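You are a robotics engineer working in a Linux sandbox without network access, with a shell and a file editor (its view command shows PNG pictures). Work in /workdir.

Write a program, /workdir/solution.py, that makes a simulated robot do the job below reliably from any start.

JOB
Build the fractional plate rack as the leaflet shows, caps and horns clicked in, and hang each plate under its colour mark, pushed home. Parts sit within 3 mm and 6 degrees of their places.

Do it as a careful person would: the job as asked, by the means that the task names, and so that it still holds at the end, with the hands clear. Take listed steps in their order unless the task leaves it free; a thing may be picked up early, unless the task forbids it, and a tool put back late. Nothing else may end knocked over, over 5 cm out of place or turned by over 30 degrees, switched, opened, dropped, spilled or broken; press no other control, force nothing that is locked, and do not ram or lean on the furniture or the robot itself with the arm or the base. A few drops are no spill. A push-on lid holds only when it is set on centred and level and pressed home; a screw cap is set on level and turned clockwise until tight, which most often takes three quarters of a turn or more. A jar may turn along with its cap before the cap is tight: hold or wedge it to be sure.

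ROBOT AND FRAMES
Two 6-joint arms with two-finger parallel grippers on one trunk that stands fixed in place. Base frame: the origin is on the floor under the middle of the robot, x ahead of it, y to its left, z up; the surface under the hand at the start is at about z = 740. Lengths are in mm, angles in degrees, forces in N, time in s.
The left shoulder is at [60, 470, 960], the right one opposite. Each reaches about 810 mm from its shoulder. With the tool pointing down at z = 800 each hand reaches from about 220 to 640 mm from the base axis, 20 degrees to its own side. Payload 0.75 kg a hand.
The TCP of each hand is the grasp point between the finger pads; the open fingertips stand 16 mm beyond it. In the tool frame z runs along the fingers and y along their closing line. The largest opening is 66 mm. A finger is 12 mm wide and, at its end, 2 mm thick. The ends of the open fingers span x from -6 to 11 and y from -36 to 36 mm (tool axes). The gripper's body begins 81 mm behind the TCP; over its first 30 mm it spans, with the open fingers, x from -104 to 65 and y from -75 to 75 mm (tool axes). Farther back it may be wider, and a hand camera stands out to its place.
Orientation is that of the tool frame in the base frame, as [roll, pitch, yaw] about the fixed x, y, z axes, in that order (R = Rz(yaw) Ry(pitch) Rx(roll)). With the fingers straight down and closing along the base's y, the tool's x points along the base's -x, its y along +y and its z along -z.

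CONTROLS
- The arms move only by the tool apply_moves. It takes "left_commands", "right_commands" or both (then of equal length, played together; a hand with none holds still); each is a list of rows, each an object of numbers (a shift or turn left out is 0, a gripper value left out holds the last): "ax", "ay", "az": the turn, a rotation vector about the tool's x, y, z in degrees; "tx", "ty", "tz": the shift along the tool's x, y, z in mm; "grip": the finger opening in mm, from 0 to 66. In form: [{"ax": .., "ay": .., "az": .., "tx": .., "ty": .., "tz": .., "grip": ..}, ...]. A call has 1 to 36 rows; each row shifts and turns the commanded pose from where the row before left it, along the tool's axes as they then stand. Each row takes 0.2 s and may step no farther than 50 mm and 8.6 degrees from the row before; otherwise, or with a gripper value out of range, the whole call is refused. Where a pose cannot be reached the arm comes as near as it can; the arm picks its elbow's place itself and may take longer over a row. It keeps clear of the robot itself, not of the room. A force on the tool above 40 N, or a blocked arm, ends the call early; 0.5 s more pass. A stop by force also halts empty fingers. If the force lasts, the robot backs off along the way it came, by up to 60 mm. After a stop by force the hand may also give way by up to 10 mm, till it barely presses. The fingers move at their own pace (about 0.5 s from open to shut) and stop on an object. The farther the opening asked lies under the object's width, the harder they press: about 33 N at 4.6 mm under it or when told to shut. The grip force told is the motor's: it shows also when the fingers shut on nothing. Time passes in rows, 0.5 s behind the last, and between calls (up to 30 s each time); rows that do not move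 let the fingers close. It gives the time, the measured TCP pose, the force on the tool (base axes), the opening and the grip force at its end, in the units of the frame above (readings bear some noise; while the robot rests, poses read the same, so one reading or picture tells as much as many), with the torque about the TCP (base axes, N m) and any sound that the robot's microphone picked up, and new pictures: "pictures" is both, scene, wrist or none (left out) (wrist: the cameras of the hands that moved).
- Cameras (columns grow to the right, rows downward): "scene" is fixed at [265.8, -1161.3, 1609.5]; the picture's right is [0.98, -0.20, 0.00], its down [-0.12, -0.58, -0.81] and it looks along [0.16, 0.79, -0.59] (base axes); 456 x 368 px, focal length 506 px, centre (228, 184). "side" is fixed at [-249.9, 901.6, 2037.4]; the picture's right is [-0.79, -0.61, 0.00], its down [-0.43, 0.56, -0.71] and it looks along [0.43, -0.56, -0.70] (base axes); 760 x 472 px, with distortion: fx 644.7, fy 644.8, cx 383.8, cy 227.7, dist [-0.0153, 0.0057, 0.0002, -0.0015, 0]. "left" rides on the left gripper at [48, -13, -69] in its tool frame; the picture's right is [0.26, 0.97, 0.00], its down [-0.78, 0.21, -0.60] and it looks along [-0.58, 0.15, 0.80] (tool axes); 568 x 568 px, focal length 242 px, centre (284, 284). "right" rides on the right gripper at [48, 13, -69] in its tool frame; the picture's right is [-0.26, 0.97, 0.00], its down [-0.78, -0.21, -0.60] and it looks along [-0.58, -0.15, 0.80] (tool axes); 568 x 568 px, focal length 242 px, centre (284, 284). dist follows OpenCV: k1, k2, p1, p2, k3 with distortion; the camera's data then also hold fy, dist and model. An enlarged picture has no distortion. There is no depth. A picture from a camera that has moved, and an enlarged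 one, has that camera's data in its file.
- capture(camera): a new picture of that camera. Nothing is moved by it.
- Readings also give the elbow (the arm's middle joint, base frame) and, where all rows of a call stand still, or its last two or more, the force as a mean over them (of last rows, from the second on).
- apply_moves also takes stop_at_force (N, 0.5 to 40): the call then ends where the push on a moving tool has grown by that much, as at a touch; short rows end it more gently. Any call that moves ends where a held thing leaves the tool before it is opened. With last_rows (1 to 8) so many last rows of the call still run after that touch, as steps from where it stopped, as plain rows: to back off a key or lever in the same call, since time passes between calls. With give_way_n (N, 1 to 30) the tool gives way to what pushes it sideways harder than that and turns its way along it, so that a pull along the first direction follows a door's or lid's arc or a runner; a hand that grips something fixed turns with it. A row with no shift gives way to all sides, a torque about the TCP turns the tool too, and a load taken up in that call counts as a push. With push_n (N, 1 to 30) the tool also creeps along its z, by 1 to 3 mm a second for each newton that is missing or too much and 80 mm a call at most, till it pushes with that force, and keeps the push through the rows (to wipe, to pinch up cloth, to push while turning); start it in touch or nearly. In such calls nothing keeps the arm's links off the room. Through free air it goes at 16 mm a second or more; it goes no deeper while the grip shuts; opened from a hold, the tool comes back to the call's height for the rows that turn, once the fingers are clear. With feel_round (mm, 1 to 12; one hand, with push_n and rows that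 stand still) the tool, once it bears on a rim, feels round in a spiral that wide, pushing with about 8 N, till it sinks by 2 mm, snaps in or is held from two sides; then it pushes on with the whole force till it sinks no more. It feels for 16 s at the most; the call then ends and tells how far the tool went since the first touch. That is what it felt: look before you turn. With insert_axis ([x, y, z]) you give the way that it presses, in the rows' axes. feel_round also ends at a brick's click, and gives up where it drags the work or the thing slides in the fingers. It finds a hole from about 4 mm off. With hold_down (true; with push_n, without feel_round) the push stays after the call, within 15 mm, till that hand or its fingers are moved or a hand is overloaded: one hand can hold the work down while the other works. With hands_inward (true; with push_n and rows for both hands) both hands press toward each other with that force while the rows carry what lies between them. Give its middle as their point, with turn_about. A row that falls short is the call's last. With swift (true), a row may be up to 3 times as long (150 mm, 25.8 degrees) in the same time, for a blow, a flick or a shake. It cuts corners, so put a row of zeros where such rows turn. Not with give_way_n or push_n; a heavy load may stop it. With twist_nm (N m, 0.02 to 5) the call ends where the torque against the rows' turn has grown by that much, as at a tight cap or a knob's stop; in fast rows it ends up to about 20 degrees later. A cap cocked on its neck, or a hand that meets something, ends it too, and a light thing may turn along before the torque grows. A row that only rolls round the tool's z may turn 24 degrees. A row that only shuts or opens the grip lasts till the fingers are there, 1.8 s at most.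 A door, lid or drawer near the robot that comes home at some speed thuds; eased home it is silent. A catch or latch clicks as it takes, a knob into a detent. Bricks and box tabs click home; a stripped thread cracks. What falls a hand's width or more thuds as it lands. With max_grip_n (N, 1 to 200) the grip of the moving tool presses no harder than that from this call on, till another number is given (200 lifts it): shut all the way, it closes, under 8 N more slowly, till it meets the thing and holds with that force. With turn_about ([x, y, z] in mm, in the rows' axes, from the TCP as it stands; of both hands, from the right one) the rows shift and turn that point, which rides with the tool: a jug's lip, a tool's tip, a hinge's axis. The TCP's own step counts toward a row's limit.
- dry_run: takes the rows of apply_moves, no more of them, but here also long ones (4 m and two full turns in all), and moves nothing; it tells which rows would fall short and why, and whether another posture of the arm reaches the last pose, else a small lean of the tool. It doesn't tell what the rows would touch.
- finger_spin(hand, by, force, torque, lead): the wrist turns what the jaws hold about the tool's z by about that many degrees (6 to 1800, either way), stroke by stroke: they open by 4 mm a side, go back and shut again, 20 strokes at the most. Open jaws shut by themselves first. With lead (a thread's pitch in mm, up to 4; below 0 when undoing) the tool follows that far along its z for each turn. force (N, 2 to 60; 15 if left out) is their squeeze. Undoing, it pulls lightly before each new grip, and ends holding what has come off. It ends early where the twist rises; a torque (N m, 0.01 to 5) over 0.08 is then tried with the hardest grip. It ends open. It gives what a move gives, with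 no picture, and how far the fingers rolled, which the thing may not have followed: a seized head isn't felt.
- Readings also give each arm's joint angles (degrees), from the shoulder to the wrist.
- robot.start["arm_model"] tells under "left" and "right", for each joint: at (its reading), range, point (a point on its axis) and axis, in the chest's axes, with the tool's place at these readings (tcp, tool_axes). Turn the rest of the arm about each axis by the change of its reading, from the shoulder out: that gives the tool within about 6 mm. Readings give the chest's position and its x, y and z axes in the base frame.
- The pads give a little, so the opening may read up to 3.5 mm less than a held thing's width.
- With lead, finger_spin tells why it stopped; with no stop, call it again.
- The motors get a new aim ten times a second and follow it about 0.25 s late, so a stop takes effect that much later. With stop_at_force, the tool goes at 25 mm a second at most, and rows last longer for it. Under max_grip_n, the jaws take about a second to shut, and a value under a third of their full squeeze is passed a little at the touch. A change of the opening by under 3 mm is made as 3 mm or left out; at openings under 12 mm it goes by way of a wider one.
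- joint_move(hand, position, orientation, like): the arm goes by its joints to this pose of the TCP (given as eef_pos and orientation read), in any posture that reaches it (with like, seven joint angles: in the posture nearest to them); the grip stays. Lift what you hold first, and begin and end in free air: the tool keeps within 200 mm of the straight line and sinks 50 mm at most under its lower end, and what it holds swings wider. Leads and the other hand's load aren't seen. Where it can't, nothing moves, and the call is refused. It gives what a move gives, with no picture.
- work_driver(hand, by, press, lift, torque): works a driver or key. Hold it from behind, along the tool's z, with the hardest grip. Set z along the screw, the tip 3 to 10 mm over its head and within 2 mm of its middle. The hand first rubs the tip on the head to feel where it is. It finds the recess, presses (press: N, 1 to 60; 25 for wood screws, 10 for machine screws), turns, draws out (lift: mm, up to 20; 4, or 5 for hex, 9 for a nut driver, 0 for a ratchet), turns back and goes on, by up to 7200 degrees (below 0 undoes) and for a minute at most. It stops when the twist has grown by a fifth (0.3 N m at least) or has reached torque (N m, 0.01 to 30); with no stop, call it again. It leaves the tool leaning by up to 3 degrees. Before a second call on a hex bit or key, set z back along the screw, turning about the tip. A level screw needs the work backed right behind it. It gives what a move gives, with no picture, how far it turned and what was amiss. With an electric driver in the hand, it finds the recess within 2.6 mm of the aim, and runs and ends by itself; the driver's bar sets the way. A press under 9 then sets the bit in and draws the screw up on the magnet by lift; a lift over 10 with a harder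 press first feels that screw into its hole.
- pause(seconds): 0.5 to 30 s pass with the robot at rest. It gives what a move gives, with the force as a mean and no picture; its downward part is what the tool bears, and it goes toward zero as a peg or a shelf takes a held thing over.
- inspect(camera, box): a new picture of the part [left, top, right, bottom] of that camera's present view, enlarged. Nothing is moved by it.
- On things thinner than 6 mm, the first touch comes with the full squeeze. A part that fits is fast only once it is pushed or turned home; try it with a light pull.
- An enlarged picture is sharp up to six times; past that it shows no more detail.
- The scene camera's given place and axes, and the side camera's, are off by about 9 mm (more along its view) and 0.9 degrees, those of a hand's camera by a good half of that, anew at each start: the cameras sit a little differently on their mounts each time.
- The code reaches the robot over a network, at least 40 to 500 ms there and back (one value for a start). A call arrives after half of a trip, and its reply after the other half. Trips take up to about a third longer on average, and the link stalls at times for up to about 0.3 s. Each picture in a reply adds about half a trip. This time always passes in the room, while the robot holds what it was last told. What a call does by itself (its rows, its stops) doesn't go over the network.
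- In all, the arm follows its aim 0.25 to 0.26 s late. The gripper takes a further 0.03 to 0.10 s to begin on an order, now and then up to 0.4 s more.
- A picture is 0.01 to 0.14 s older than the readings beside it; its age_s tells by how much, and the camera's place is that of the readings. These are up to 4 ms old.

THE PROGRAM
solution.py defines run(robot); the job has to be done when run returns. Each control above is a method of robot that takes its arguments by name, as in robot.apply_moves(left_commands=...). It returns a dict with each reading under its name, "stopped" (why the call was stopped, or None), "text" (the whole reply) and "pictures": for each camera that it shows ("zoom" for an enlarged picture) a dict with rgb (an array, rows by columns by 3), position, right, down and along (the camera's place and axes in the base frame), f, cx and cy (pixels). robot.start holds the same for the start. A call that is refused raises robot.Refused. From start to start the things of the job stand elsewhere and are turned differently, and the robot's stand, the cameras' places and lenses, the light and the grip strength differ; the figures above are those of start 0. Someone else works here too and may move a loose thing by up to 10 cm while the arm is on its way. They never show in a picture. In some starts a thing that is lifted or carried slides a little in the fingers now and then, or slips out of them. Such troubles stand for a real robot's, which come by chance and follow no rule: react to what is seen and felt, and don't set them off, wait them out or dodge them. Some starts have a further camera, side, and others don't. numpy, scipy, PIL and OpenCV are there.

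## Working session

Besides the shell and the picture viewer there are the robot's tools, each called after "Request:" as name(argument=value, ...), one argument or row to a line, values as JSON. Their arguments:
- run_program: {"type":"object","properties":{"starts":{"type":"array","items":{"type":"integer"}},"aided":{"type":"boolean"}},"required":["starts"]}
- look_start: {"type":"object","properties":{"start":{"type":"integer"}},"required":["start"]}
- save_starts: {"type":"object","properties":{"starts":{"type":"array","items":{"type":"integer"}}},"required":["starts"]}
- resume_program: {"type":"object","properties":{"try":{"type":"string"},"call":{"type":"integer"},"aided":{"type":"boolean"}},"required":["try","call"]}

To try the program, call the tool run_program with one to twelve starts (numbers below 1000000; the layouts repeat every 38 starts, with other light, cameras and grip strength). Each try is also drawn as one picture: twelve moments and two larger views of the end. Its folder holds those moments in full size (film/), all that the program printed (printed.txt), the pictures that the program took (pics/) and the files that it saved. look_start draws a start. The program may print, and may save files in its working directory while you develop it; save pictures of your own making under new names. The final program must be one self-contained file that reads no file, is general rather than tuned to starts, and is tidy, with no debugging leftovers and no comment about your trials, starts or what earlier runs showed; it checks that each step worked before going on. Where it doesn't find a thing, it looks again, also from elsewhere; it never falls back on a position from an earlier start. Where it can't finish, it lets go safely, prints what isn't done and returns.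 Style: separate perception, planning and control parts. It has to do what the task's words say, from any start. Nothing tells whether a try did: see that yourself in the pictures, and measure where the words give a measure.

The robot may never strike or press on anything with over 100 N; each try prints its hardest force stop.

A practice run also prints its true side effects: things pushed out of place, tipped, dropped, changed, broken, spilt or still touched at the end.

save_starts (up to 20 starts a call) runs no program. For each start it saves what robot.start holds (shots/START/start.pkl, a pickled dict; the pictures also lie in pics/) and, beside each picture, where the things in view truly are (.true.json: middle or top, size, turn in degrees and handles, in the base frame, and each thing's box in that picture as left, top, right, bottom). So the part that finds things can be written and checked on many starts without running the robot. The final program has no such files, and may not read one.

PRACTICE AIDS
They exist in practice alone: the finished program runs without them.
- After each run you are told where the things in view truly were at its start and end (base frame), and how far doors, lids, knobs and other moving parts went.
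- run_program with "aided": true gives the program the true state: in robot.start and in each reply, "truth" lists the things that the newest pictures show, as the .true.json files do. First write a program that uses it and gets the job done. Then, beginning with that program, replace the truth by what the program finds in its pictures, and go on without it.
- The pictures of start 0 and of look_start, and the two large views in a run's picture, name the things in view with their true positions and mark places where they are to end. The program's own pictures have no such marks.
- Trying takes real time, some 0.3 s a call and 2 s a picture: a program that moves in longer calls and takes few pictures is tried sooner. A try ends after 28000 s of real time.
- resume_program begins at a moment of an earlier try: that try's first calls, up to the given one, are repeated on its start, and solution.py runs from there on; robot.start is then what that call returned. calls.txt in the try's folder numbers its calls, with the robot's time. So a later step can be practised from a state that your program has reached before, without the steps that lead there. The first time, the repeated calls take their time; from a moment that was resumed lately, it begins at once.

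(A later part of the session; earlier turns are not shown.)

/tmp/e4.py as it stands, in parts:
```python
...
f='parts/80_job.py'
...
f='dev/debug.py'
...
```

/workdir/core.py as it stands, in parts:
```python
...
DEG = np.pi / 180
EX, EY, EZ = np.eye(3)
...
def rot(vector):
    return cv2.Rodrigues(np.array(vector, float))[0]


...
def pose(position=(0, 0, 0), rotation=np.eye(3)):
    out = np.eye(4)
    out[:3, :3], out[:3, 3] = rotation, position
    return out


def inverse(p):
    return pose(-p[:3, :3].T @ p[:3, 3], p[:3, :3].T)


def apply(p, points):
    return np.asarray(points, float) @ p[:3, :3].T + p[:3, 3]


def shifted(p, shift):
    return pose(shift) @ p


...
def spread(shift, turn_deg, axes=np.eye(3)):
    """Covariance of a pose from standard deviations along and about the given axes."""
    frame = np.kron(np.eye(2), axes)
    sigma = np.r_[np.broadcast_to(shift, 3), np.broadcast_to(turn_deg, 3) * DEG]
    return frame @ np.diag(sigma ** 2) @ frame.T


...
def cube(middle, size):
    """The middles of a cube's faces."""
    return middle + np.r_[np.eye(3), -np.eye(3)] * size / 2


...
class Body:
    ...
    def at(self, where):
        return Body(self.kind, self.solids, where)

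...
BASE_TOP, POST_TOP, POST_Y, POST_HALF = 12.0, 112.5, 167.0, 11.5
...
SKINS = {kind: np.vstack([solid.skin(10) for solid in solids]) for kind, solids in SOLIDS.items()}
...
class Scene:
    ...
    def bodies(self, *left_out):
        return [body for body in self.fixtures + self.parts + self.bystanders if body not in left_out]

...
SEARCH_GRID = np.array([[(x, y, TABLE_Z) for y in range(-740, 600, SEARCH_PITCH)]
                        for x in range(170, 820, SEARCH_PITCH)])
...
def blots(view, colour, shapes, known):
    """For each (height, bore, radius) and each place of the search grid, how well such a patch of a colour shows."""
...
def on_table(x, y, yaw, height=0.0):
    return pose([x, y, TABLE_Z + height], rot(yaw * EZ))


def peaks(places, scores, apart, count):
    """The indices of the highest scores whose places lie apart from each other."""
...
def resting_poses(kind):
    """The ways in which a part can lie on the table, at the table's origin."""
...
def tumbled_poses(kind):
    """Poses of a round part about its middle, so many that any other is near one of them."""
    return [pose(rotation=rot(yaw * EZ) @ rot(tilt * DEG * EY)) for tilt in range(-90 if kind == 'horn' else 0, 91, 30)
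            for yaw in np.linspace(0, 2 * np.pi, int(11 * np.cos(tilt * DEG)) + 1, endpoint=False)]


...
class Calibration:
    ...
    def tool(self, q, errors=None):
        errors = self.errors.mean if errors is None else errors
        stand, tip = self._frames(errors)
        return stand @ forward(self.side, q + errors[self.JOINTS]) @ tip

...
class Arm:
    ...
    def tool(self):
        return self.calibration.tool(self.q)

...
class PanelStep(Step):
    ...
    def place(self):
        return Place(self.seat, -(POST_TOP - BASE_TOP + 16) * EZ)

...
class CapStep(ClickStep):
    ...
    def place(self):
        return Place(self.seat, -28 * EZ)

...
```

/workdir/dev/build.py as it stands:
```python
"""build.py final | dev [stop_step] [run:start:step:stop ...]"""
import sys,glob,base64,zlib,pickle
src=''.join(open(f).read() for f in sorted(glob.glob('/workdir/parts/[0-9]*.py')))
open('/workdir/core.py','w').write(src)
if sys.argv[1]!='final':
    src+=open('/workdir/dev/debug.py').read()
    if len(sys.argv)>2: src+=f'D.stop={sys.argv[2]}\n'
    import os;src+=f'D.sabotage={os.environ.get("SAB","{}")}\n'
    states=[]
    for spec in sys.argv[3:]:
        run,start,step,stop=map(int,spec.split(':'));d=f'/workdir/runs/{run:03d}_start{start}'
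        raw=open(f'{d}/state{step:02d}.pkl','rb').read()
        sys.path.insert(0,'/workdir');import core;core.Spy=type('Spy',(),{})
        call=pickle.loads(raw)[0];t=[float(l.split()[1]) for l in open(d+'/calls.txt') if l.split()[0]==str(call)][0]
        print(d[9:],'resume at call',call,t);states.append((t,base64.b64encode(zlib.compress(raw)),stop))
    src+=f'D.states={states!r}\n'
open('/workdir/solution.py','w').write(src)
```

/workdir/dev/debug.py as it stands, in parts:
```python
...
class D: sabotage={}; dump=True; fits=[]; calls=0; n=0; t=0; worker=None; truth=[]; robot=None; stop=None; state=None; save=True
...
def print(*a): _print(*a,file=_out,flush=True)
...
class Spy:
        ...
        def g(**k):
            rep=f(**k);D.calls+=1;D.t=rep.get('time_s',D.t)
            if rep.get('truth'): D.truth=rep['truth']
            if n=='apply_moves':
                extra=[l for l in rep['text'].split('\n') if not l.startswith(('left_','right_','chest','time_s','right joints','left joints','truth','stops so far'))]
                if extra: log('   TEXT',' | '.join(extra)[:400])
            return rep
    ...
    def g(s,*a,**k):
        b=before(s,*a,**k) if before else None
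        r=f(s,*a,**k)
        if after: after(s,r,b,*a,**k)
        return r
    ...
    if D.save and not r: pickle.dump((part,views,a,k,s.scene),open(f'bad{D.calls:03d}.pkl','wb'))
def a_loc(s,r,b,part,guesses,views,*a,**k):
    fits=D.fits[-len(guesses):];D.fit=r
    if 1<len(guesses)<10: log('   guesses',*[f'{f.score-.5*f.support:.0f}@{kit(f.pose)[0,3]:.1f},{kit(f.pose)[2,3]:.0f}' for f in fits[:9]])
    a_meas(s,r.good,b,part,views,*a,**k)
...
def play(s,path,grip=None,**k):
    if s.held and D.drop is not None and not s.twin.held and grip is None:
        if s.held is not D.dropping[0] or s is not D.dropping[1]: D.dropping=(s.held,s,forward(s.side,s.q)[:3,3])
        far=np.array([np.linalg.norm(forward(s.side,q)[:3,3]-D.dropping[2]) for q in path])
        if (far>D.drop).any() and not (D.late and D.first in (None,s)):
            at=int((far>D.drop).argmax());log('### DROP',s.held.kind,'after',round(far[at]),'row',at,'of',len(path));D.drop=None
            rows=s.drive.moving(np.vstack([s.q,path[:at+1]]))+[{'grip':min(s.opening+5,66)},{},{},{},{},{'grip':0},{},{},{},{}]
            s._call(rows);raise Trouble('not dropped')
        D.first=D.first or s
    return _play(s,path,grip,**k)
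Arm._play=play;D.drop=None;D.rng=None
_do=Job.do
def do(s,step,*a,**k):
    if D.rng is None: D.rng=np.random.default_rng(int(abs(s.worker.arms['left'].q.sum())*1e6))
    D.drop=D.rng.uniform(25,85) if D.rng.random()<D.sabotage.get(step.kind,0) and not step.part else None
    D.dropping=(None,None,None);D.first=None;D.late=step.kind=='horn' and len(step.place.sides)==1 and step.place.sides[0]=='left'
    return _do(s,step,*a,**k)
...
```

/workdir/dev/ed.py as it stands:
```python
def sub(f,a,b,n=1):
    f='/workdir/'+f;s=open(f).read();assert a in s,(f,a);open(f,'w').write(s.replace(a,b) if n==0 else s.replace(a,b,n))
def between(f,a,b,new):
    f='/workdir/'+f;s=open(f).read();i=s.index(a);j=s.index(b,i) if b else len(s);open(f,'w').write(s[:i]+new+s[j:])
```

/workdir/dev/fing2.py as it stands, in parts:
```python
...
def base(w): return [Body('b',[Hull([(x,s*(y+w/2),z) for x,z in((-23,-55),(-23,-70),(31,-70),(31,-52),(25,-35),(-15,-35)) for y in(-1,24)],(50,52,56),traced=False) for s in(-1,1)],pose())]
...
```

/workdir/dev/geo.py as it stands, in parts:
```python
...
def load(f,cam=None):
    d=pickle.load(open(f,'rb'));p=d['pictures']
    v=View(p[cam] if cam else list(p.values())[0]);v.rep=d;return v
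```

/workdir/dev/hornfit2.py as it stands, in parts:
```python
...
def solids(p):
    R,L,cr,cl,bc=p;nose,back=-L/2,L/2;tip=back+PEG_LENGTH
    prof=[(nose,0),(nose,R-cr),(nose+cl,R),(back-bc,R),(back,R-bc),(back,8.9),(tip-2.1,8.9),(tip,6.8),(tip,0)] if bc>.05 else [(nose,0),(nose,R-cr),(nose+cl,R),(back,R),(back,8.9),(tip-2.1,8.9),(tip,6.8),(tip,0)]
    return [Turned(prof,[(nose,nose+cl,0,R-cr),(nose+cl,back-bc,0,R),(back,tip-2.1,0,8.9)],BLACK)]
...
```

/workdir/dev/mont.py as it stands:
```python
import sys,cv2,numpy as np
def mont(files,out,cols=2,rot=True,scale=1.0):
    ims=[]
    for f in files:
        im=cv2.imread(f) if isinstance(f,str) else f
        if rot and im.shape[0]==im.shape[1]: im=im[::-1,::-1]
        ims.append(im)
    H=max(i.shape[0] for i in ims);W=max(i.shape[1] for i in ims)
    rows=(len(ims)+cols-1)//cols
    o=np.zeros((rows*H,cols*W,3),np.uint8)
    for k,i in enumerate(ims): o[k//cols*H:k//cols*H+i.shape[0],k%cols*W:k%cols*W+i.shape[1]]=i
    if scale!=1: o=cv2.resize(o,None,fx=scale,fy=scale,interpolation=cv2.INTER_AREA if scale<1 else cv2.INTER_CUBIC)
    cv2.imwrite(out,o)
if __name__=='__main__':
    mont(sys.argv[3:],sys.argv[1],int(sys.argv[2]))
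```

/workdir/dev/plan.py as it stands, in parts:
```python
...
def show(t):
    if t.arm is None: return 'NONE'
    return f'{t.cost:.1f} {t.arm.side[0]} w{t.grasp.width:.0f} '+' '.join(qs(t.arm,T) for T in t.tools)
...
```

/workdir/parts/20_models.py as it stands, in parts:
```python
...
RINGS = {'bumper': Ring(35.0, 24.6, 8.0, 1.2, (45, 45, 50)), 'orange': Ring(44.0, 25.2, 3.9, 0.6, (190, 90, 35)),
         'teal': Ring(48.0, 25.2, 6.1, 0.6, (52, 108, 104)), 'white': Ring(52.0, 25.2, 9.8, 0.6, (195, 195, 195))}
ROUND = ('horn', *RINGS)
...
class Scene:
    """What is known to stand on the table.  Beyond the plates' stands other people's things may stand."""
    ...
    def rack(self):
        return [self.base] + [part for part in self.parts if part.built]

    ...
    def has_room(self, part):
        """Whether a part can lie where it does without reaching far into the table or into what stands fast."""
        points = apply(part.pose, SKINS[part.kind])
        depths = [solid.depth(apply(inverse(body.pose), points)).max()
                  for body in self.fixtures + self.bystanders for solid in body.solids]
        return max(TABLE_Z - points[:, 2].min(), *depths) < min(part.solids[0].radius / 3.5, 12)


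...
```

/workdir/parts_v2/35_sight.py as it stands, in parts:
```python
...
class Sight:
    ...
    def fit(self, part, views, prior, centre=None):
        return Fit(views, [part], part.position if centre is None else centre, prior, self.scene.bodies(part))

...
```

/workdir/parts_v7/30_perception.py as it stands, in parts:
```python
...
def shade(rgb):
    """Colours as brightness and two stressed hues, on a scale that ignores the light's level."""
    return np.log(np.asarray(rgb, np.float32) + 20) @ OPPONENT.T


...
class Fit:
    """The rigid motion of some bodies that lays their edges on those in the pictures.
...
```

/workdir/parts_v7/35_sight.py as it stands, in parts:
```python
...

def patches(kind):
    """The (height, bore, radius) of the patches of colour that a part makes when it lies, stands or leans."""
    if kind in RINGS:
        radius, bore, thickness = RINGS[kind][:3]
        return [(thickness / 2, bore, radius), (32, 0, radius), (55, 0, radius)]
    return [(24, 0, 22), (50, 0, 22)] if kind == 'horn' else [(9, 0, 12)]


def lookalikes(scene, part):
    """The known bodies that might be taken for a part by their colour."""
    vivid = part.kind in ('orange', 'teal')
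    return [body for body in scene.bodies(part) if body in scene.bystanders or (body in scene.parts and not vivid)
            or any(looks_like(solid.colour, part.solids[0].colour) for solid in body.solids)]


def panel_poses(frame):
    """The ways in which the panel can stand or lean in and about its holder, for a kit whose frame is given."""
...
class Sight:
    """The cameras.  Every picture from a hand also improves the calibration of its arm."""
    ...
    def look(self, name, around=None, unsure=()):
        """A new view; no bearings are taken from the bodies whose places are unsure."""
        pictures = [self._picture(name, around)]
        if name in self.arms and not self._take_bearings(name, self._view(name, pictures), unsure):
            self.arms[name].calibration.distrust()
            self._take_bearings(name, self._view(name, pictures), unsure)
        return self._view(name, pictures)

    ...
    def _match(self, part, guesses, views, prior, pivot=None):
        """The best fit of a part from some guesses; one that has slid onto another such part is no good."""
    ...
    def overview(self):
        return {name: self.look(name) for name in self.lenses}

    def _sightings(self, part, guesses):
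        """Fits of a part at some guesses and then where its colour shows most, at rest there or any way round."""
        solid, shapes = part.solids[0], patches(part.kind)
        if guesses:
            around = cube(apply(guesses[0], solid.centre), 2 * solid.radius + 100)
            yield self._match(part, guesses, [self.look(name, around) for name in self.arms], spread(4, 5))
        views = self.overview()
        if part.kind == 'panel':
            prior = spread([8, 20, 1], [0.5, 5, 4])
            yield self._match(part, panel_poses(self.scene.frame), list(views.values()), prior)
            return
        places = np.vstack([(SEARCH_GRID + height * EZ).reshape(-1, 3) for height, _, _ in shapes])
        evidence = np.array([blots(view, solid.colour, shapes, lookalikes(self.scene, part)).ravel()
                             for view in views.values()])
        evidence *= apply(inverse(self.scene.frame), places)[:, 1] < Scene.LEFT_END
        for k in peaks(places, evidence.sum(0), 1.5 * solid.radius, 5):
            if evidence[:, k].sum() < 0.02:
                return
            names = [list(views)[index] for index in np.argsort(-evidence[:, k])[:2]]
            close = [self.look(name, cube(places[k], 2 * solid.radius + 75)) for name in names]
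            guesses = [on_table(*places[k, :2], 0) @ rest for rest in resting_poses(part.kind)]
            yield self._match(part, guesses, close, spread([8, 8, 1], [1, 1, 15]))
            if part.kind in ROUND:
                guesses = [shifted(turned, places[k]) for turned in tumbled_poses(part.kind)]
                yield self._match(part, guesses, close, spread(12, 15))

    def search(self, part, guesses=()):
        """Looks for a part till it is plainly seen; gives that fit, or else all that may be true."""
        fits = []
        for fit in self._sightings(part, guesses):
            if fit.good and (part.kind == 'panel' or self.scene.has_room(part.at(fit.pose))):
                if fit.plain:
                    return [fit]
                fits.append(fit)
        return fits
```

```bash
cd /workdir && sed -n '/^def looks_like/,$p' parts/30_perception.py; grep -n "^def \|^class " parts/30_perception.py; ls runs/059_start113 | grep search | tr '\n' ' '; ./py dev/pm.py 59 113 633 640 3 420
```

```text
def looks_like(colours, colour):
    return np.linalg.norm((shade(colours) - shade(colour)) * [0.25, 1, 1], axis=-1) < 0.3


def likeness(view, colour):
    """For each pixel of a view's first picture, how likely it shows a thing of that colour."""
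    picture = view.pictures[0]
    pixels = picture.project(view.camera, TABLE_GRID)
    table = picture.sample(pixels[picture.contains(pixels)][None])[0]
    wooden = table[:, 1] >= np.percentile(table[:, 1], 50)
    shades = picture.shades - np.median(table[wooden], axis=0) + shade(TABLE_COLOUR)
    apart = (shades[:, :, None] - shade(PALETTE)) / np.float32([0.7, 0.25, 0.25])
    odds = np.exp(-0.5 * (apart ** 2).sum(-1) ** 0.75)
    return odds[..., looks_like(PALETTE, colour)].sum(-1) / (odds.sum(-1) + 1e-9)


def uncovered(view, bodies=()):
    """One for the pixels of a view's first picture that neither the hands nor some bodies cover, else zero."""
    picture = view.pictures[0]
    mask = np.ones(picture.size[::-1], np.float32)
    for body in (*bodies, *view.hands):
        for solid in body.solids:
            points = apply(body.pose, solid.corners if isinstance(solid, Hull) else solid.skin(20))
            points = points[(points - view.camera[:3, 3]) @ view.camera[:3, 2] > 5]
            if len(points) > 2:
                cv2.fillConvexPoly(mask, cv2.convexHull(picture.project(view.camera, points).astype(np.int32)), 0)
    return cv2.erode(mask, np.ones((3, 3), np.uint8))


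def scan(view, colour, points, blur):
    """The evidence for a colour at each of the points, above zero if it is there and zero where they are not seen."""
    picture = view.pictures[0]
    width = blur * picture.f / np.linalg.norm(points.reshape(-1, 3).mean(0) - view.camera[:3, 3])
    evidence = cv2.GaussianBlur((likeness(view, colour) - 0.1) * uncovered(view), (0, 0), width)
    pixels = picture.project(view.camera, points)
    column, row = np.moveaxis(np.clip(pixels, 0, picture.size - 1).astype(int), -1, 0)
    return evidence[row, column] * picture.contains(pixels, 0)


def blots(view, colour, shapes, known):
    """For each (height, bore, radius) and each place of the search grid, how well such a patch of a colour shows."""
    picture, free = view.pictures[0], uncovered(view, known)
    alike, layers = likeness(view, colour) * free, []
    for height, bore, radius in shapes:
        pixels = (picture.project(view.camera, SEARCH_GRID + height * EZ) - 0.5).astype(np.float32)
        seen, found = (cv2.remap(image, pixels, None, cv2.INTER_LINEAR) for image in (free, alike))
        far = np.hypot(*np.mgrid[-24:25, -24:25]) * SEARCH_PITCH
        inside, around = (bore <= far) & (far <= radius), (far < bore - 8) | (abs(far - radius - 25) < 13)
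        layers.append(cv2.filter2D(found - 0.06 * seen, -1, inside / inside.sum())
                      - cv2.filter2D(found, -1, 1.5 * around / around.sum()))
    return np.array(layers)


def on_table(x, y, yaw, height=0.0):
    return pose([x, y, TABLE_Z + height], rot(yaw * EZ))


def peaks(places, scores, apart, count):
    """The indices of the highest scores whose places lie apart from each other."""
    scores = np.array(scores, float)
    for _ in range(count):
        best = scores.argmax()
        yield best
        scores[np.linalg.norm(places - places[best], axis=1) < apart] = -np.inf


def kit_guesses(views):
    """The frames of the kit at which its plates and its dark parts best match the pictures."""
    _, parts = packed_kit(np.eye(4))
    samples = {RINGS[kind].colour: np.vstack([apply(part.pose, part.solids[0].skin(60)[::4])
                                              for part in parts if part.kind == kind]) for kind in ('orange', 'teal')}
    samples[GREY] = np.array([(x, y, BASE_TOP) for x in (-70, -25, 20) for y in range(-170, 171, 68)]
                             + [part.position for part in parts if part.kind in ('horn', 'bumper')] * 3)
    places = np.array([(x, y, TABLE_Z) for x in range(340, 641, 10) for y in range(-400, 401, 10)])
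    yaws = np.arange(-20, 21, 4) * DEG
    score = 0
    for colour, points in samples.items():
        points = places[:, None, None] + np.array([points @ rot(yaw * EZ).T for yaw in yaws])
        score += sum(scan(view, colour, points.astype(np.float32), 8).mean(-1) for view in views)
    return [on_table(*places[k, :2], yaws[score[k].argmax()]) for k in peaks(places, score.max(1), 40, 12)]


def slide_of(views, bodies, frame, unknown, others=()):
    """How some bodies lie shifted and turned on the table, about a frame's origin.

    Gives that twist, the standard deviations that it amounts to, and how well the bodies then fit the pictures.
    """
    level = np.eye(6)[:, [0, 1, 5]]
    information, pull, fits = 1e-9 * np.eye(3), np.zeros(3), []
    for view in views:
        lever = pose_slopes(lambda twist: motion(twist, view.camera[:3, 3]) @ frame, np.zeros(6))
        doubt = lever @ view.doubt @ lever.T
        fits.append(Fit([view], bodies, frame[:3, 3], doubt + unknown, others))
        if fits[-1].good:
            weight = level.T @ np.linalg.inv(doubt + fits[-1].covariance)
            information, pull = information + weight @ level, pull + weight @ fits[-1].twist
    step = np.linalg.solve(information, pull)
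    return level @ step, np.sqrt(step @ pull), sum(f.score for f in fits) / max(sum(f.support for f in fits), 300)


def match_kit(views, frame):
    """Refines a guess of the kit's frame; also tells how well the kit then fits the pictures."""
    for unknown in (spread([20, 20, 0], [0, 0, 4]), spread([8, 8, 0], [0, 0, 1.5])):
        fixtures, parts = packed_kit(frame)
        twist, _, quality = slide_of(views, fixtures + [part for part in parts if part.kind != 'panel'], frame, unknown)
        frame = moved(frame, twist)
    return frame, quality
11:def shade(rgb):
16:class Lens:
35:class Picture(Lens):
51:def given_camera(data):
56:class View:
63:def cast(bodies, eye, rays):
80:class Edges:
155:class Fit:
254:def best_of(fits):
269:def looks_like(colours, colour):
273:def likeness(view, colour):
285:def uncovered(view, bodies=()):
298:def scan(view, colour, points, blur):
308:def blots(view, colour, shapes, known):
322:def on_table(x, y, yaw, height=0.0):
326:def peaks(places, scores, apart, count):
335:def kit_guesses(views):
351:def slide_of(views, bodies, frame, unknown, others=()):
369:def match_kit(views, frame):
search032.pkl search1012.pkl search1030.pkl search1048.pkl search1066.pkl search1087.pkl search1105.pkl search1123.pkl search1141.pkl search1159.pkl search1180.pkl search1198.pkl search1216.pkl search1234.pkl search1252.pkl search246.pkl search264.pkl search282.pkl search300.pkl search318.pkl search344.pkl search362.pkl search380.pkl search398.pkl search416.pkl search476.pkl search494.pkl search512.pkl search530.pkl search548.pkl search574.pkl search622.pkl search640.pkl search658.pkl search676.pkl search694.pkl search715.pkl search733.pkl search751.pkl search769.pkl search787.pkl search808.pkl search826.pkl search844.pkl search862.pkl search880.pkl search901.pkl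 search919.pkl search937.pkl search955.pkl search973.pkl search994.pkl 6
```

View /workdir/tmp/m.png

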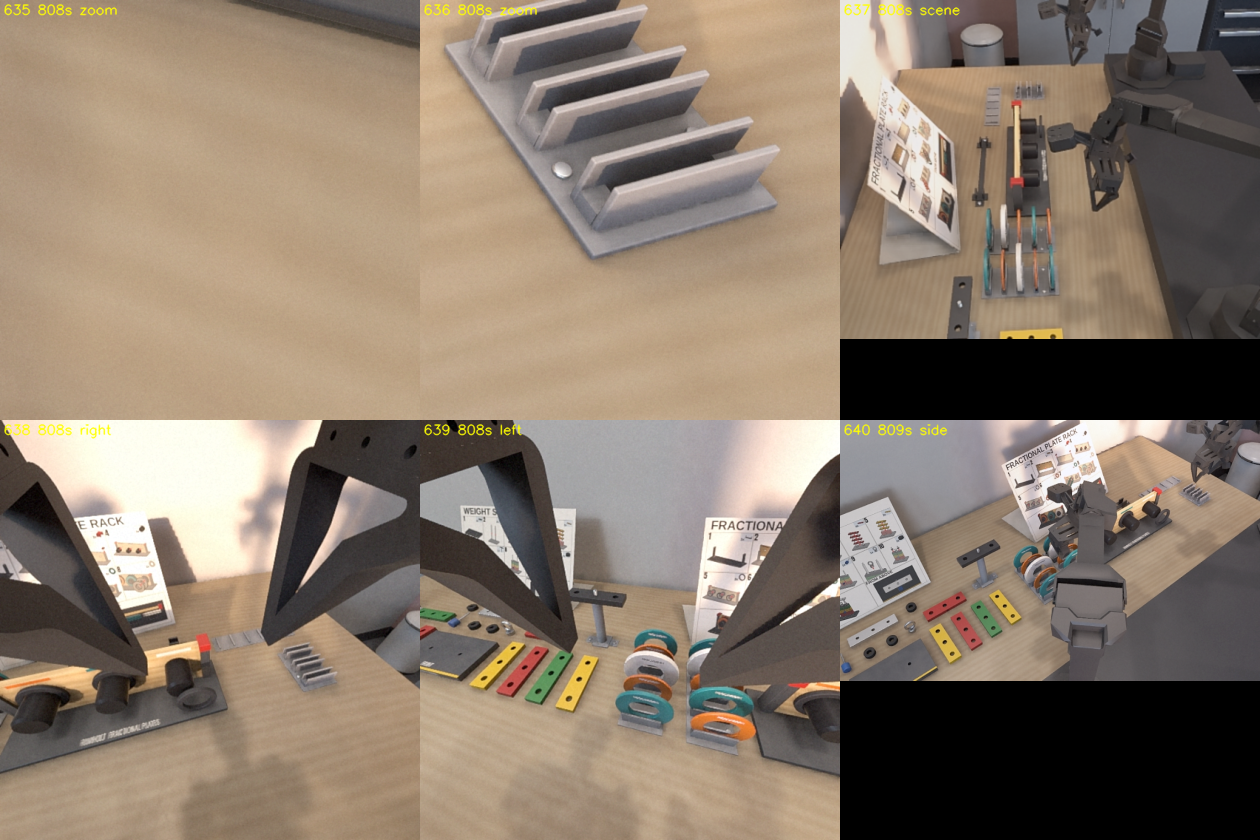

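```bash
cd /workdir && sed -n '155,267p' parts/30_perception.py
```

```text
class Fit:
    """The rigid motion of some bodies that lays their edges on those in the pictures.

    Cameras disagree a little, so each of several views has a small shift of its own; these follow the twist.
    """

    PASSES, TRIALS, KEPT = 4, 500, 8
    WORTH, DISAGREEMENT = 0.12, 0.8

    def __init__(self, views, bodies, centre, prior, others=()):
        self.views, self.bodies, self.others = views, bodies, others
        prior = block_diag(prior, np.eye(3 * len(views)) * (self.DISAGREEMENT if len(views) > 1 else 1e-3) ** 2)
        self.centre, self.prior = np.array(centre, float), np.linalg.inv(prior)
        self.twist, self.covariance = np.zeros(len(prior)), prior
        self.random = np.random.default_rng(0)
        window = prior
        for turn in range(self.PASSES):
            if not self._improve(window, turn):
                break
            window = np.linalg.inv(np.linalg.inv(0.3 * window) + np.linalg.inv(self.covariance) / 150)
        self._judge()
        self.twist, self.covariance = self.twist[:6], self.covariance[:6, :6]
        self.motion = motion(self.twist, self.centre)
        self.pose = self.motion @ bodies[0].pose

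    def _edges(self):
        """The edges in each picture, with the number of its view."""
        bodies = [body.at(motion(self.twist[:6], self.centre) @ body.pose) for body in self.bodies]
        return [(Edges(shifted(view.camera, -shift), picture, bodies, [*self.others, *view.hands]), number)
                for number, (view, shift) in enumerate(zip(self.views, self.twist[6:].reshape(-1, 3)))
                for picture in view.pictures]

    def _improve(self, window, turn):
        found = []
        for edges, number in self._edges():
            if len(edges.points):
                slopes = edges.slopes(self.centre + self.twist[:3])
                slopes = np.c_[slopes, np.kron(np.eye(len(self.views))[number], slopes[:, :3])]
                doubt = np.percentile(np.sqrt(np.einsum('ni,ij,nj->n', slopes, window, slopes)), 75)
                found.append((2.5 * doubt + 3, edges, slopes))
        if not found:
            return False
        limit = max(45, min(reach for reach, _, _ in found))
        parts = [(slopes, *edges.search(int(min(reach, 70))), edges.weight,
                  np.hypot(edges.tolerance(), 0.06 * reach * (turn < self.PASSES - 1)))
                 for reach, edges, slopes in found if reach <= limit]
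        slopes, offset, strength, weight, slack = (np.concatenate(a) for a in zip(*parts))
        strength = strength * weight[:, None]
        if (strength[:, 0] > 0).sum() < 6:
            return False
        slopes, offset = slopes / slack[:, None], offset / slack[:, None]
        steps = np.zeros((1, len(self.twist)))
        if turn < self.PASSES - 1:
            steps = np.r_[steps, self._guesses(slopes, offset, strength, window)]
        for _ in range(6):
            miss = offset - (steps @ slopes.T)[..., None]
            match = strength * np.exp(-0.25 * miss ** 2)
            pick = match.argmax(2)[..., None]
            match, miss = (np.take_along_axis(a, pick, 2)[..., 0] for a in (match, miss))
            weighted = self.WORTH * match[..., None] * slopes
            information = weighted.transpose(0, 2, 1) @ slopes + self.prior
            pull = np.einsum('hni,hn->hi', weighted, miss) - (self.twist + steps) @ self.prior
            steps = steps + np.linalg.solve(information, pull[..., None])[..., 0]
        best = self._scores(steps, slopes, offset, strength).argmax()
        turned = rotvec(rot(steps[best, 3:6]) @ rot(self.twist[3:6]))
        self.twist = self.twist + steps[best]
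        self.twist[3:6] = turned
        self.covariance = np.linalg.inv(information[best])
        return True

    def _guesses(self, slopes, offset, strength, window):
        """The best of many motions, each made to fit a few edges drawn at random."""
        odds = strength.ravel() ** 2
        drawn = self.random.choice(odds.size, (self.TRIALS, 6), p=odds / odds.sum())
        used = np.arange(6) < self.random.integers(3, 7, (self.TRIALS, 1))
        rows, goal = slopes[drawn // PEAKS] * used[..., None], offset.ravel()[drawn]
        steps = np.linalg.solve(rows.transpose(0, 2, 1) @ rows + np.linalg.inv(window),
                                np.einsum('hni,hn->hi', rows, goal)[..., None])[..., 0]
        few = slice(None, None, len(slopes) // 400 + 1)
        scores = self._scores(steps, slopes[few] / 1.5, offset[few] / 1.5, strength[few] * few.step)
        return steps[np.argsort(-scores)[:self.KEPT]]

    def _scores(self, steps, slopes, offset, strength):
        miss = (offset - (steps @ slopes.T)[..., None]).astype(np.float32)
        twists = self.twist + steps
        return (2 * self.WORTH * (strength * np.exp(-0.25 * miss ** 2)).max(2).sum(1)
                - 0.5 * np.einsum('hi,ij,hj->h', twists, self.prior, twists))

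    def _judge(self):
        """`support`: the weight of the edge points in view; `quality`: the share of it that is met."""
        self.edges = [edges for edges, _ in self._edges()]
        self.support = sum(edges.weight.sum() for edges in self.edges)
        self.score = sum(edges.weight @ edges.agreement() for edges in self.edges)
        self.quality = self.score / max(self.support, 1e-9)
        self.good = self.quality > 0.5 and self.support > 12
        self.merit = self.score - 0.5 * self.support
        self.plain = self.quality > 0.7 and self.support > 30


def best_of(fits):
    return max(fits, key=lambda fit: (fit.good, fit.merit))


# ======================================================================================
# Perception: looking for things by their colour
# ======================================================================================

PALETTE = [TABLE_COLOUR, RED, GREY, BLACK, (200, 170, 40), (50, 125, 65), *(RINGS[kind].colour for kind in MARKS)]
TABLE_GRID = np.array([(x, y, TABLE_Z) for x in range(200, 740, 20) for y in range(-640, 560, 20)])
SEARCH_PITCH = 4
SEARCH_GRID = np.array([[(x, y, TABLE_Z) for y in range(-740, 600, SEARCH_PITCH)]
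                        for x in range(170, 820, SEARCH_PITCH)])
```

```bash
cd /workdir && cat > tmp/s2.py <<'EOF'
from g import *
import time,core
core.Spy=type('Spy',(),{})
for n in sys.argv[1:]:
    part,views,scene,truth=pickle.load(open(f'runs/059_start113/search{n}.pkl','rb'))
    for v in views.values():
        for p in v.pictures: p.shades=shade(p.rgb) if not hasattr(p,'shades') else p.shades
    F=scene.base.pose;t0=time.time();others=scene.bodies(part)
    vs=[views['left'],views['right']]
    G=[F@pose([x,y,BASE_TOP])@r for x in (-70,-45) for y in range(-165,166,30) for r in resting_poses('bumper')+[pose(35*EZ,rot(a*DEG*EZ)) for a in (-25,0,25)]]
    fits=[Fit(vs,[part.at(g)],g[:3,3],spread([10,12,3],[5,10,12]),others) for g in G]
    fits.sort(key=lambda f:-f.merit)
    print(n,f'{time.time()-t0:.1f}s',[(round(float(f.quality),2),round(f.support),f.good,(inverse(F)@f.pose)[:3,3].round().astype(int).tolist()) for f in fits[:4]])
EOF
grep -n "shades" parts/30_perception.py | head -4; cat dev/g.py | head -20; ./py tmp/s2.py 622 640 658 676 694
```

```text
44:        self.shades = cv2.GaussianBlur(shade(self.rgb), (0, 0), 0.8)
48:        return cv2.remap(self.shades, grid, None, cv2.INTER_LINEAR, borderMode=cv2.BORDER_REPLICATE)
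279:    shades = picture.shades - np.median(table[wooden], axis=0) + shade(TABLE_COLOUR)
280:    apart = (shades[:, :, None] - shade(PALETTE)) / np.float32([0.7, 0.25, 0.25])
import sys,pickle;sys.path.insert(0,'/workdir');sys.path.insert(0,'/workdir/dev')
from core import *
from mont import mont
np.set_printoptions(precision=2,suppress=True,linewidth=200)
def tcp_of(s,h): return pose(s[h+'_eef_pos'],Rotation.from_euler('xyz',s[h+'_orientation'],degrees=True).as_matrix())
def nominal_eye(h):
    d=pickle.load(open('/workdir/shots/0/start.pkl','rb'));return inverse(tcp_of(d,h))@given_camera(d['pictures'][h])
def bright(rgb,gam=.7): return np.ascontiguousarray((255*(rgb[:,:,::-1]/255.)**gam).astype(np.uint8))
def wire(im,pic,cam,bodies,col=(0,255,0)):
    for b in bodies:
        for s in b.solids:
            if isinstance(s,Hull):
                for a,d in zip(s.start,s.span):
                    P=apply(b.pose,[a,a+d])
                    if (apply(inverse(cam),P)[:,2]<20).any(): continue
                    p=(pic.project(cam,P)-.5)*16;cv2.line(im,tuple(p[0].astype(int).tolist()),tuple(p[1].astype(int).tolist()),col,1,cv2.LINE_AA,4)
            else:
                P=apply(b.pose,s.outline(apply(inverse(b.pose),cam[:3,3]),2)[0])
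                for p in pic.project(cam,P[apply(inverse(cam),P)[:,2]>20]): cv2.circle(im,(int((p[0]-.5)*16),int((p[1]-.5)*16)),10,col,-1,cv2.LINE_AA,4)
    return im
622 5.8s [(0.85, 39, np.True_, [-71, -134, 48]), (0.7, 46, np.True_, [-67, -150, 45]), (0.64, 38, np.True_, [-77, -164, 47]), (0.65, 35, np.True_, [-71, -142, 46])]
640 5.0s [(0.73, 100, np.True_, [-71, -135, 47]), (0.73, 100, np.True_, [-71, -135, 47]), (0.67, 92, np.True_, [-98, -47, 45]), (0.68, 76, np.True_, [-98, 20, 46])]
658 2.7s [(0.7, 87, np.True_, [-71, -134, 46]), (0.69, 86, np.True_, [-71, -134, 47]), (0.57, 88, np.True_, [-67, -133, 46]), (0.59, 47, np.True_, [-49, -133, 47])]
676 2.0s [(0.92, 30, np.True_, [-71, -135, 47]), (0.91, 28, np.True_, [-71, -133, 47]), (0.89, 22, np.True_, [-71, -133, 47]), (0.88, 4, np.False_, [-71, -105, 47])]
694 6.8s [(0.77, 130, np.True_, [-100, 24, 44]), (0.71, 161, np.True_, [-99, 50, 45]), (0.7, 92, np.True_, [-71, -135, 47]), (0.7, 92, np.True_, [-70, -136, 46])]
```

```bash
cd /workdir && cat > tmp/s2.py <<'EOF'
from g import *
import time,core
core.Spy=type('Spy',(),{})
for n in sys.argv[1:]:
    part,views,scene,truth=pickle.load(open(f'runs/059_start113/search{n}.pkl','rb'))
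    for v in views.values():
        for p in v.pictures: p.shades=cv2.GaussianBlur(shade(p.rgb),(0,0),.8)
    F=scene.base.pose;t0=time.time();others=scene.bodies(part)
    vs=[views['left'],views['right']]
    G=[F@shifted(t,[-55,y,BASE_TOP-apply(t,SKINS[part.kind])[:,2].min()]) for y in range(-160,161,40) for t in tumbled_poses(part.kind)]
    fits=[Fit(vs,[part.at(g)],g[:3,3],spread([12,12,3],12),others) for g in G]
    P=np.array([f.pose[:3,3] for f in fits])
    print(n,len(G),f'{time.time()-t0:.1f}s',[(round(float(f.quality),2),round(f.support),(inverse(F)@f.pose)[:3,3].round().astype(int).tolist()) for f in (fits[k] for k in peaks(P,[f.merit for f in fits],15,5))])
EOF
./py tmp/s2.py 622 640 658 676 694 715
```

```text
622 261 11.3s [(0.85, 147, [-106, 6, 27]), (0.8, 130, [-107, 43, 28]), (0.73, 80, [-55, 123, 32]), (0.72, 66, [-63, 136, 47]), (0.63, 104, [-54, -2, 32])]
640 261 10.2s [(0.73, 100, [-71, -135, 46]), (0.75, 79, [-96, 5, 42]), (0.64, 91, [-62, -136, 32]), (0.7, 57, [-31, -37, 44]), (0.71, 51, [-31, 80, 44])]
658 261 5.0s [(0.72, 86, [-70, -133, 45]), (0.6, 63, [-30, -156, 44]), (0.61, 42, [-37, -115, 44]), (0.63, 27, [-35, -81, 44]), (0.63, 22, [-34, 5, 44])]
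676 261 3.9s [(0.7, 92, [-55, -192, 46]), (0.59, 60, [-72, -157, 47]), (0.81, 13, [-54, -78, 47]), (0.64, 10, [-55, -96, 46]), (0.59, 13, [-55, -115, 43])]
694 261 12.5s [(0.83, 120, [-93, 9, 30]), (0.73, 158, [-98, 46, 42]), (0.72, 102, [-33, 42, 44]), (0.7, 92, [-71, -135, 46]), (0.71, 89, [-33, 77, 44])]
715 261 6.4s [(0.82, 65, [-98, 43, 41]), (0.66, 56, [-31, 159, 44]), (0.63, 48, [-33, 41, 44]), (0.88, 10, [-49, -40, 44]), (0.5, 58, [-44, 84, 44])]
```

```bash
cd /workdir && ./py - <<'EOF'
from ed import *
sub('parts/35_sight.py','''def patches(kind):''','''def poses_on_base(kind, frame):
    """The ways in which a round part can lie, stand or lean on the rack's base."""
    turns = resting_poses(kind)
    if kind in RINGS:
        turns += [pose(rotation=rot(turn * DEG)) for turn in (-25 * EZ, 0 * EZ, 25 * EZ, 25 * EY, 50 * EY)]
    return [frame @ shifted(turn, [x, y, BASE_TOP - apply(turn, SKINS[kind])[:, 2].min()])
            for x, y, turn in product((-70, -45), range(-165, 166, 30), turns)]


def patches(kind):''')
between('parts/35_sight.py','    def _sightings(','    def search(','''    def _sightings(self, part, guesses):
        """Fits of a part at some guesses, and then wherever else it may be."""
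        solid = part.solids[0]
        if guesses:
            around = cube(apply(guesses[0], solid.centre), 2 * solid.radius + 100)
            yield self._match(part, guesses, [self.look(name, around) for name in self.arms], spread(4, 5))
        views = self.overview()
        if part.kind == 'panel':
            prior = spread([8, 20, 1], [0.5, 5, 4])
            yield self._match(part, panel_poses(self.scene.frame), list(views.values()), prior)
            return
        yield from self._sightings_by_colour(part, views)
        if self.scene.base in lookalikes(self.scene, part):
            yield from self._sightings_on_base(part, [views[name] for name in self.arms])

    def _sightings_by_colour(self, part, views):
        """Fits of a part where its colour shows most, at rest there or any way round."""
        solid, shapes = part.solids[0], patches(part.kind)
        places = np.vstack([(SEARCH_GRID + height * EZ).reshape(-1, 3) for height, _, _ in shapes])
        evidence = np.array([blots(view, solid.colour, shapes, lookalikes(self.scene, part)).ravel()
                             for view in views.values()])
        evidence *= apply(inverse(self.scene.frame), places)[:, 1] < Scene.LEFT_END
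        for k in peaks(places, evidence.sum(0), 1.5 * solid.radius, 5):
            if evidence[:, k].sum() < 0.02:
                return
            names = [list(views)[index] for index in np.argsort(-evidence[:, k])[:2]]
            close = [self.look(name, cube(places[k], 2 * solid.radius + 75)) for name in names]
            guesses = [on_table(*places[k, :2], 0) @ rest for rest in resting_poses(part.kind)]
            yield self._match(part, guesses, close, spread([8, 8, 1], [1, 1, 15]))
            if part.kind in ROUND:
                guesses = [shifted(turned, places[k]) for turned in tumbled_poses(part.kind)]
                yield self._match(part, guesses, close, spread(12, 15))

    def _sightings_on_base(self, part, views):
        """Fits of a part on the rack's base, against which only its edges show."""
        fits = [self._match(part, [guess], views, spread([10, 12, 3], [5, 10, 12]))
                for guess in poses_on_base(part.kind, self.scene.base.pose)]
        fits = [fit for fit in fits if fit.good and self.scene.has_room(part.at(fit.pose))]
        places = np.array([fit.pose[:3, 3] for fit in fits])
        for k in peaks(places, [fit.merit for fit in fits], 15, min(len(fits), 4)):
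            close = [self.look(name, cube(places[k], 2 * part.solids[0].radius + 75)) for name in self.arms]
            yield self._match(part, [fits[k].pose], close, spread(4, 5))

''')
sub('parts/20_models.py','''                  for body in self.fixtures + self.bystanders for solid in body.solids]''','''                  for body in self.fixtures + self.bystanders + self.rack() for solid in body.solids]''')
sub('dev/debug.py','''def a_loc(s,r,b,part,guesses,views,*a,**k):
''','''def a_loc(s,r,b,part,guesses,views,*a,**k):
    if sys._getframe(2).f_code.co_name in ('<listcomp>',) or (sys._getframe(2).f_code.co_name=='_sightings_on_base' and 'places' not in sys._getframe(2).f_locals): return
''')
EOF
./py dev/build.py dev 19 59:113:8:10; cat > tmp/s3.py <<'EOF'
from g import *
import time,core
core.Spy=type('Spy',(),{})
for n in sys.argv[1:]:
    part,views,scene,truth=pickle.load(open(f'runs/059_start113/search{n}.pkl','rb'))
    for v in views.values():
        for p in v.pictures: p.shades=cv2.GaussianBlur(shade(p.rgb),(0,0),.8)
    s=Sight.__new__(Sight);s.scene=scene;s.arms=['left','right'];s.look=lambda name,around:views[name];t0=time.time();F=scene.base.pose
    print(n,[(round(float(f.quality),2),round(f.support),(inverse(F)@f.pose)[:3,3].round().astype(int).tolist()) for f in s._sightings_on_base(part,[views['left'],views['right']])],f'{time.time()-t0:.1f}s')
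EOF
./py tmp/s3.py 622 640 658 676 694 715
```

```text
runs/059_start113 resume at call 611 775.7
622 [(0.85, 39, [-71, -134, 48]), (0.7, 45, [-67, -149, 45]), (0.64, 35, [-76, -162, 46]), (0.66, 22, [-75, -104, 44])] 6.5s
640 [(0.74, 102, [-70, -135, 45]), (0.68, 74, [-97, 21, 44]), (0.61, 75, [-97, 48, 45]), (0.5, 86, [-96, 135, 46])] 6.0s
658 [(0.7, 86, [-70, -133, 45]), (0.71, 87, [-70, -134, 45]), (0.71, 87, [-70, -134, 45])] 3.0s
676 [(0.92, 30, [-71, -135, 47]), (0.6, 37, [-53, -105, 47]), (0.54, 20, [-81, -159, 45]), (0.53, 55, [-72, -162, 47])] 2.1s
694 [(0.72, 161, [-99, 49, 43]), (0.78, 130, [-99, 24, 43]), (0.7, 92, [-71, -135, 47]), (0.53, 83, [-60, -145, 44])] 7.6s
715 [] 3.6s
```

```bash
cd /workdir; tail -c 200 solution.py | tail -n 2 | cut -c1-80; grep -c "_sightings_on_base" solution.py; grep -n "^D.stop\|^D.sabotage" solution.py
```

```text
gGb9rad2CIfyoXibqfxSLL4Mp2FcUJ1QfI1DHZJm7Vp+dULxNA51rlHP309Xp7uqWx6iTnMt0Ibuaieh
3
2840:D.stop=19
2841:D.sabotage={}
```

Request:
resume_program(
  try="059_start113",
  call=611,
  aided=true,
)

```text
start 113: the program ran to its end; ended at 888 s after 83 calls; force stops 0; side effects: none; picture: runs/060_start113/film.png
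truly, at the start (base frame, mm): plywood back panel middle [558.0, -116.0, 790.0], turned -89.0 degrees; rubber bumper middle [415.0, -512.0, 779.0], turned -90.0 degrees; orange eighth-kilo plate middle [415.0, 143.0, 788.0], turned -90.0 degrees; orange eighth-kilo plate middle [487.0, 143.0, 788.0], turned -90.0 degrees; orange eighth-kilo plate middle [451.0, 263.0, 788.0], turned -90.0 degrees; orange eighth-kilo plate middle [523.0, 263.0, 788.0], turned -90.0 degrees; rubber bumper middle [451.0, -512.0, 779.0], turned -90.0 degrees; teal quarter-kilo plate middle [451.0, 142.0, 792.0], turned -90.0 degrees; teal quarter-kilo plate middle [559.0, 142.0, 792.0], turned -90.0 degrees; teal quarter-kilo plate middle [415.0, 262.0, 792.0], turned -90.0 degrees; teal quarter-kilo plate middle [559.0, 262.0, 792.0], turned -90.0 degrees; rubber bumper middle [487.0, -511.0, 779.0], turned -90.0 degrees; white half-kilo plate middle [523.0, 142.0, 796.0], turned -90.0 degrees; white half-kilo plate middle [487.0, 262.0, 796.0], turned -90.0 degrees; channel cap middle [344.0, -74.0, 747.0], turned -129.0 degrees; channel cap middle [382.0, -363.0, 747.0], turned -127.0 degrees
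truly, at the end (base frame, mm): plywood back panel middle [490.0, -120.0, 802.0], turned -90.0 degrees; rubber bumper middle [480.0, -232.0, 807.0], turned -115.0 degrees; orange eighth-kilo plate middle [474.0, -8.0, 806.0], turned -90.0 degrees; orange eighth-kilo plate middle [487.0, 143.0, 788.0], turned -90.0 degrees; orange eighth-kilo plate middle [451.0, 263.0, 788.0], turned -90.0 degrees; orange eighth-kilo plate middle [523.0, 263.0, 788.0], turned -90.0 degrees; rubber bumper middle [480.0, -120.0, 807.0], turned 91.0 degrees; teal quarter-kilo plate middle [451.0, 142.0, 792.0], turned -90.0 degrees; teal quarter-kilo plate middle [559.0, 142.0, 792.0], turned -90.0 degrees; teal quarter-kilo plate middle [415.0, 262.0, 792.0], turned -90.0 degrees; teal quarter-kilo plate middle [559.0, 262.0, 792.0], turned -90.0 degrees; rubber bumper middle [480.0, -8.0, 807.0], turned -90.0 degrees; white half-kilo plate middle [523.0, 142.0, 796.0], turned -90.0 degrees; white half-kilo plate middle [487.0, 262.0, 796.0], turned -90.0 degrees; channel cap middle [490.0, 47.0, 850.0], turned -90.0 degrees; channel cap middle [490.0, -287.0, 850.0], turned -90.0 degrees
```

```bash
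cd /workdir && awk '/=== STEP 8 /,/=== STEP 9 /' runs/060_start113/log.txt | grep -vE " bear | move |TEXT|BAD$| touch " | cut -c1-170 | head -n 24
```

```text
[611 0s] === STEP 8 the bumper under the white mark
[611 0s]  grasp bumper 0.5 right w8.0 q[-37  33 120  62  66  -7] z[ 0.3  0.8 -0.6] q[ 32  27  92   1  61 -58] z[ 0.  0. -1.]
the bumper under the white mark: the bumper is no longer where it was
[616 783s]  rack q0.75 sure 2.8 d[-0.2  0.1  0.   0.   0.   0.2] at [-0.9 -0.6  0. ] [0. 0. 0.] 
[616 783s] search for bumper [([-71, -136, 47], -92.0, 90), ([-10, -1, 67], 91.0, 91), ([-10, 111, 67], -90.0, 91)]
[634 783s]    meas bumper q0.84/141 d[ 0.3 -0.9 -0.  -0.  -0.3 -0.7] sd[0.7 1.2 0.6] at [ -72.  -136.3   47.8] ax[1.0, -0.04, -0.0] err [-1.  -0.3  0.8] yaw -92.0 tilt 90
[634 783s] search bumper [(0.84, 141, [-72, -136, 48])]
[634 783s]  grasp bumper 0.1 right w8.0 q[ 25  21 108  13  47 -70] z[ 0.   0.2 -1. ] q[ 32  27  92   1  61 -58] z[ 0.  0. -1.]
[636 811s]    meas bumper q0.78/142 d[-0.3 -0.1 -0.1  0.  -0.  -0.4] sd[0.2 0.8 0.9] at [ -72.3 -136.4   47.7] ax[1.0, -0.04, -0.0] err [-1.3 -0.4  0.7] yaw -92.0 tilt 90
[639 814s]    meas bumper q0.68/181 d[-0.4 -0.  -0.1 -0.  -0.  -0.1] sd[0.2 0.6 0.7] at [ -72.7 -136.4   47.6] ax[1.0, -0.05, -0.0] err [-1.7 -0.4  0.6] yaw -92.0 tilt 90
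[641 816s]   r grip (0,) -> 7.3 33.4N
[642 818s]  carry 0.0 right w8.0 q[ 32  27  92   1  61 -58] z[-0. -0. -1.]
[646 822s]    meas bumper q0.80/543 d[ 0.   0.9 -0.1  1.6 -0.3  0.4] sd[0.2 1.8 0.8] at [ -77.6 -112.6   67.4] ax[1.0, 0.0, 0.0] err [-1.6 -0.6  1.4] yaw -98.0 tilt 91 
[646 822s]    tip radii [28.7 27.9]
[652 830s]   r grip (16.0,) -> 16.1 0.0N
[659 839s]   r grip (25.0, 17.0) -> 19.9 8.9N
[660 841s]   r grip (38.0,) -> 37.8 0.0N
[663 842s]    guesses 115@-9.6,67 112@-10.9,68 112@-11.3,68 -36@-19.0,67 -38@-19.9,68 -89@-29.5,68 -90@-36.1,68 -100@-40.7,68 -110@-46.8,68
[663 842s]    meas bumper q0.82/359 d[-2.8 -0.4 -0.  -0.  -0.1 -0.2] sd[0.6 0.5 0.6] at [  -9.6 -113.    67.4] ax[1.0, -0.0, 0.0] err [0.4 0.  0.4] yaw -110.0 tilt 91 
[663 842s] === STEP 9 orange plate 1
```

```bash
cd /workdir && ./py - <<'EOF'
from ed import *
sub('dev/debug.py','''        if (far>D.drop).any() and not''','''        if D.goal is not None: far=2*D.drop-25-np.array([np.linalg.norm((s.calibration.tool(q)@s.hold)[:3,3]-D.goal) for q in path])*.8+8
        if (far>D.drop).any() and not''')
sub('dev/debug.py','''    D.dropping=(None,None,None);''','''    D.goal=step.place.pose[:3,3]-step.place.way_in if D.sabotage.get('late') else None
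    D.dropping=(None,None,None);''')
sub('dev/debug.py','''D.drop=None;D.rng=None''','''D.drop=None;D.rng=None;D.goal=None''')
EOF
SAB="dict(late=1,bumper=.6,white=.5,teal=.25,orange=.25,horn=.4,cap=.4)" ./py dev/build.py dev 19; rm -rf parts_v7; cp -r parts parts_v7
```

```text
(no output)
```

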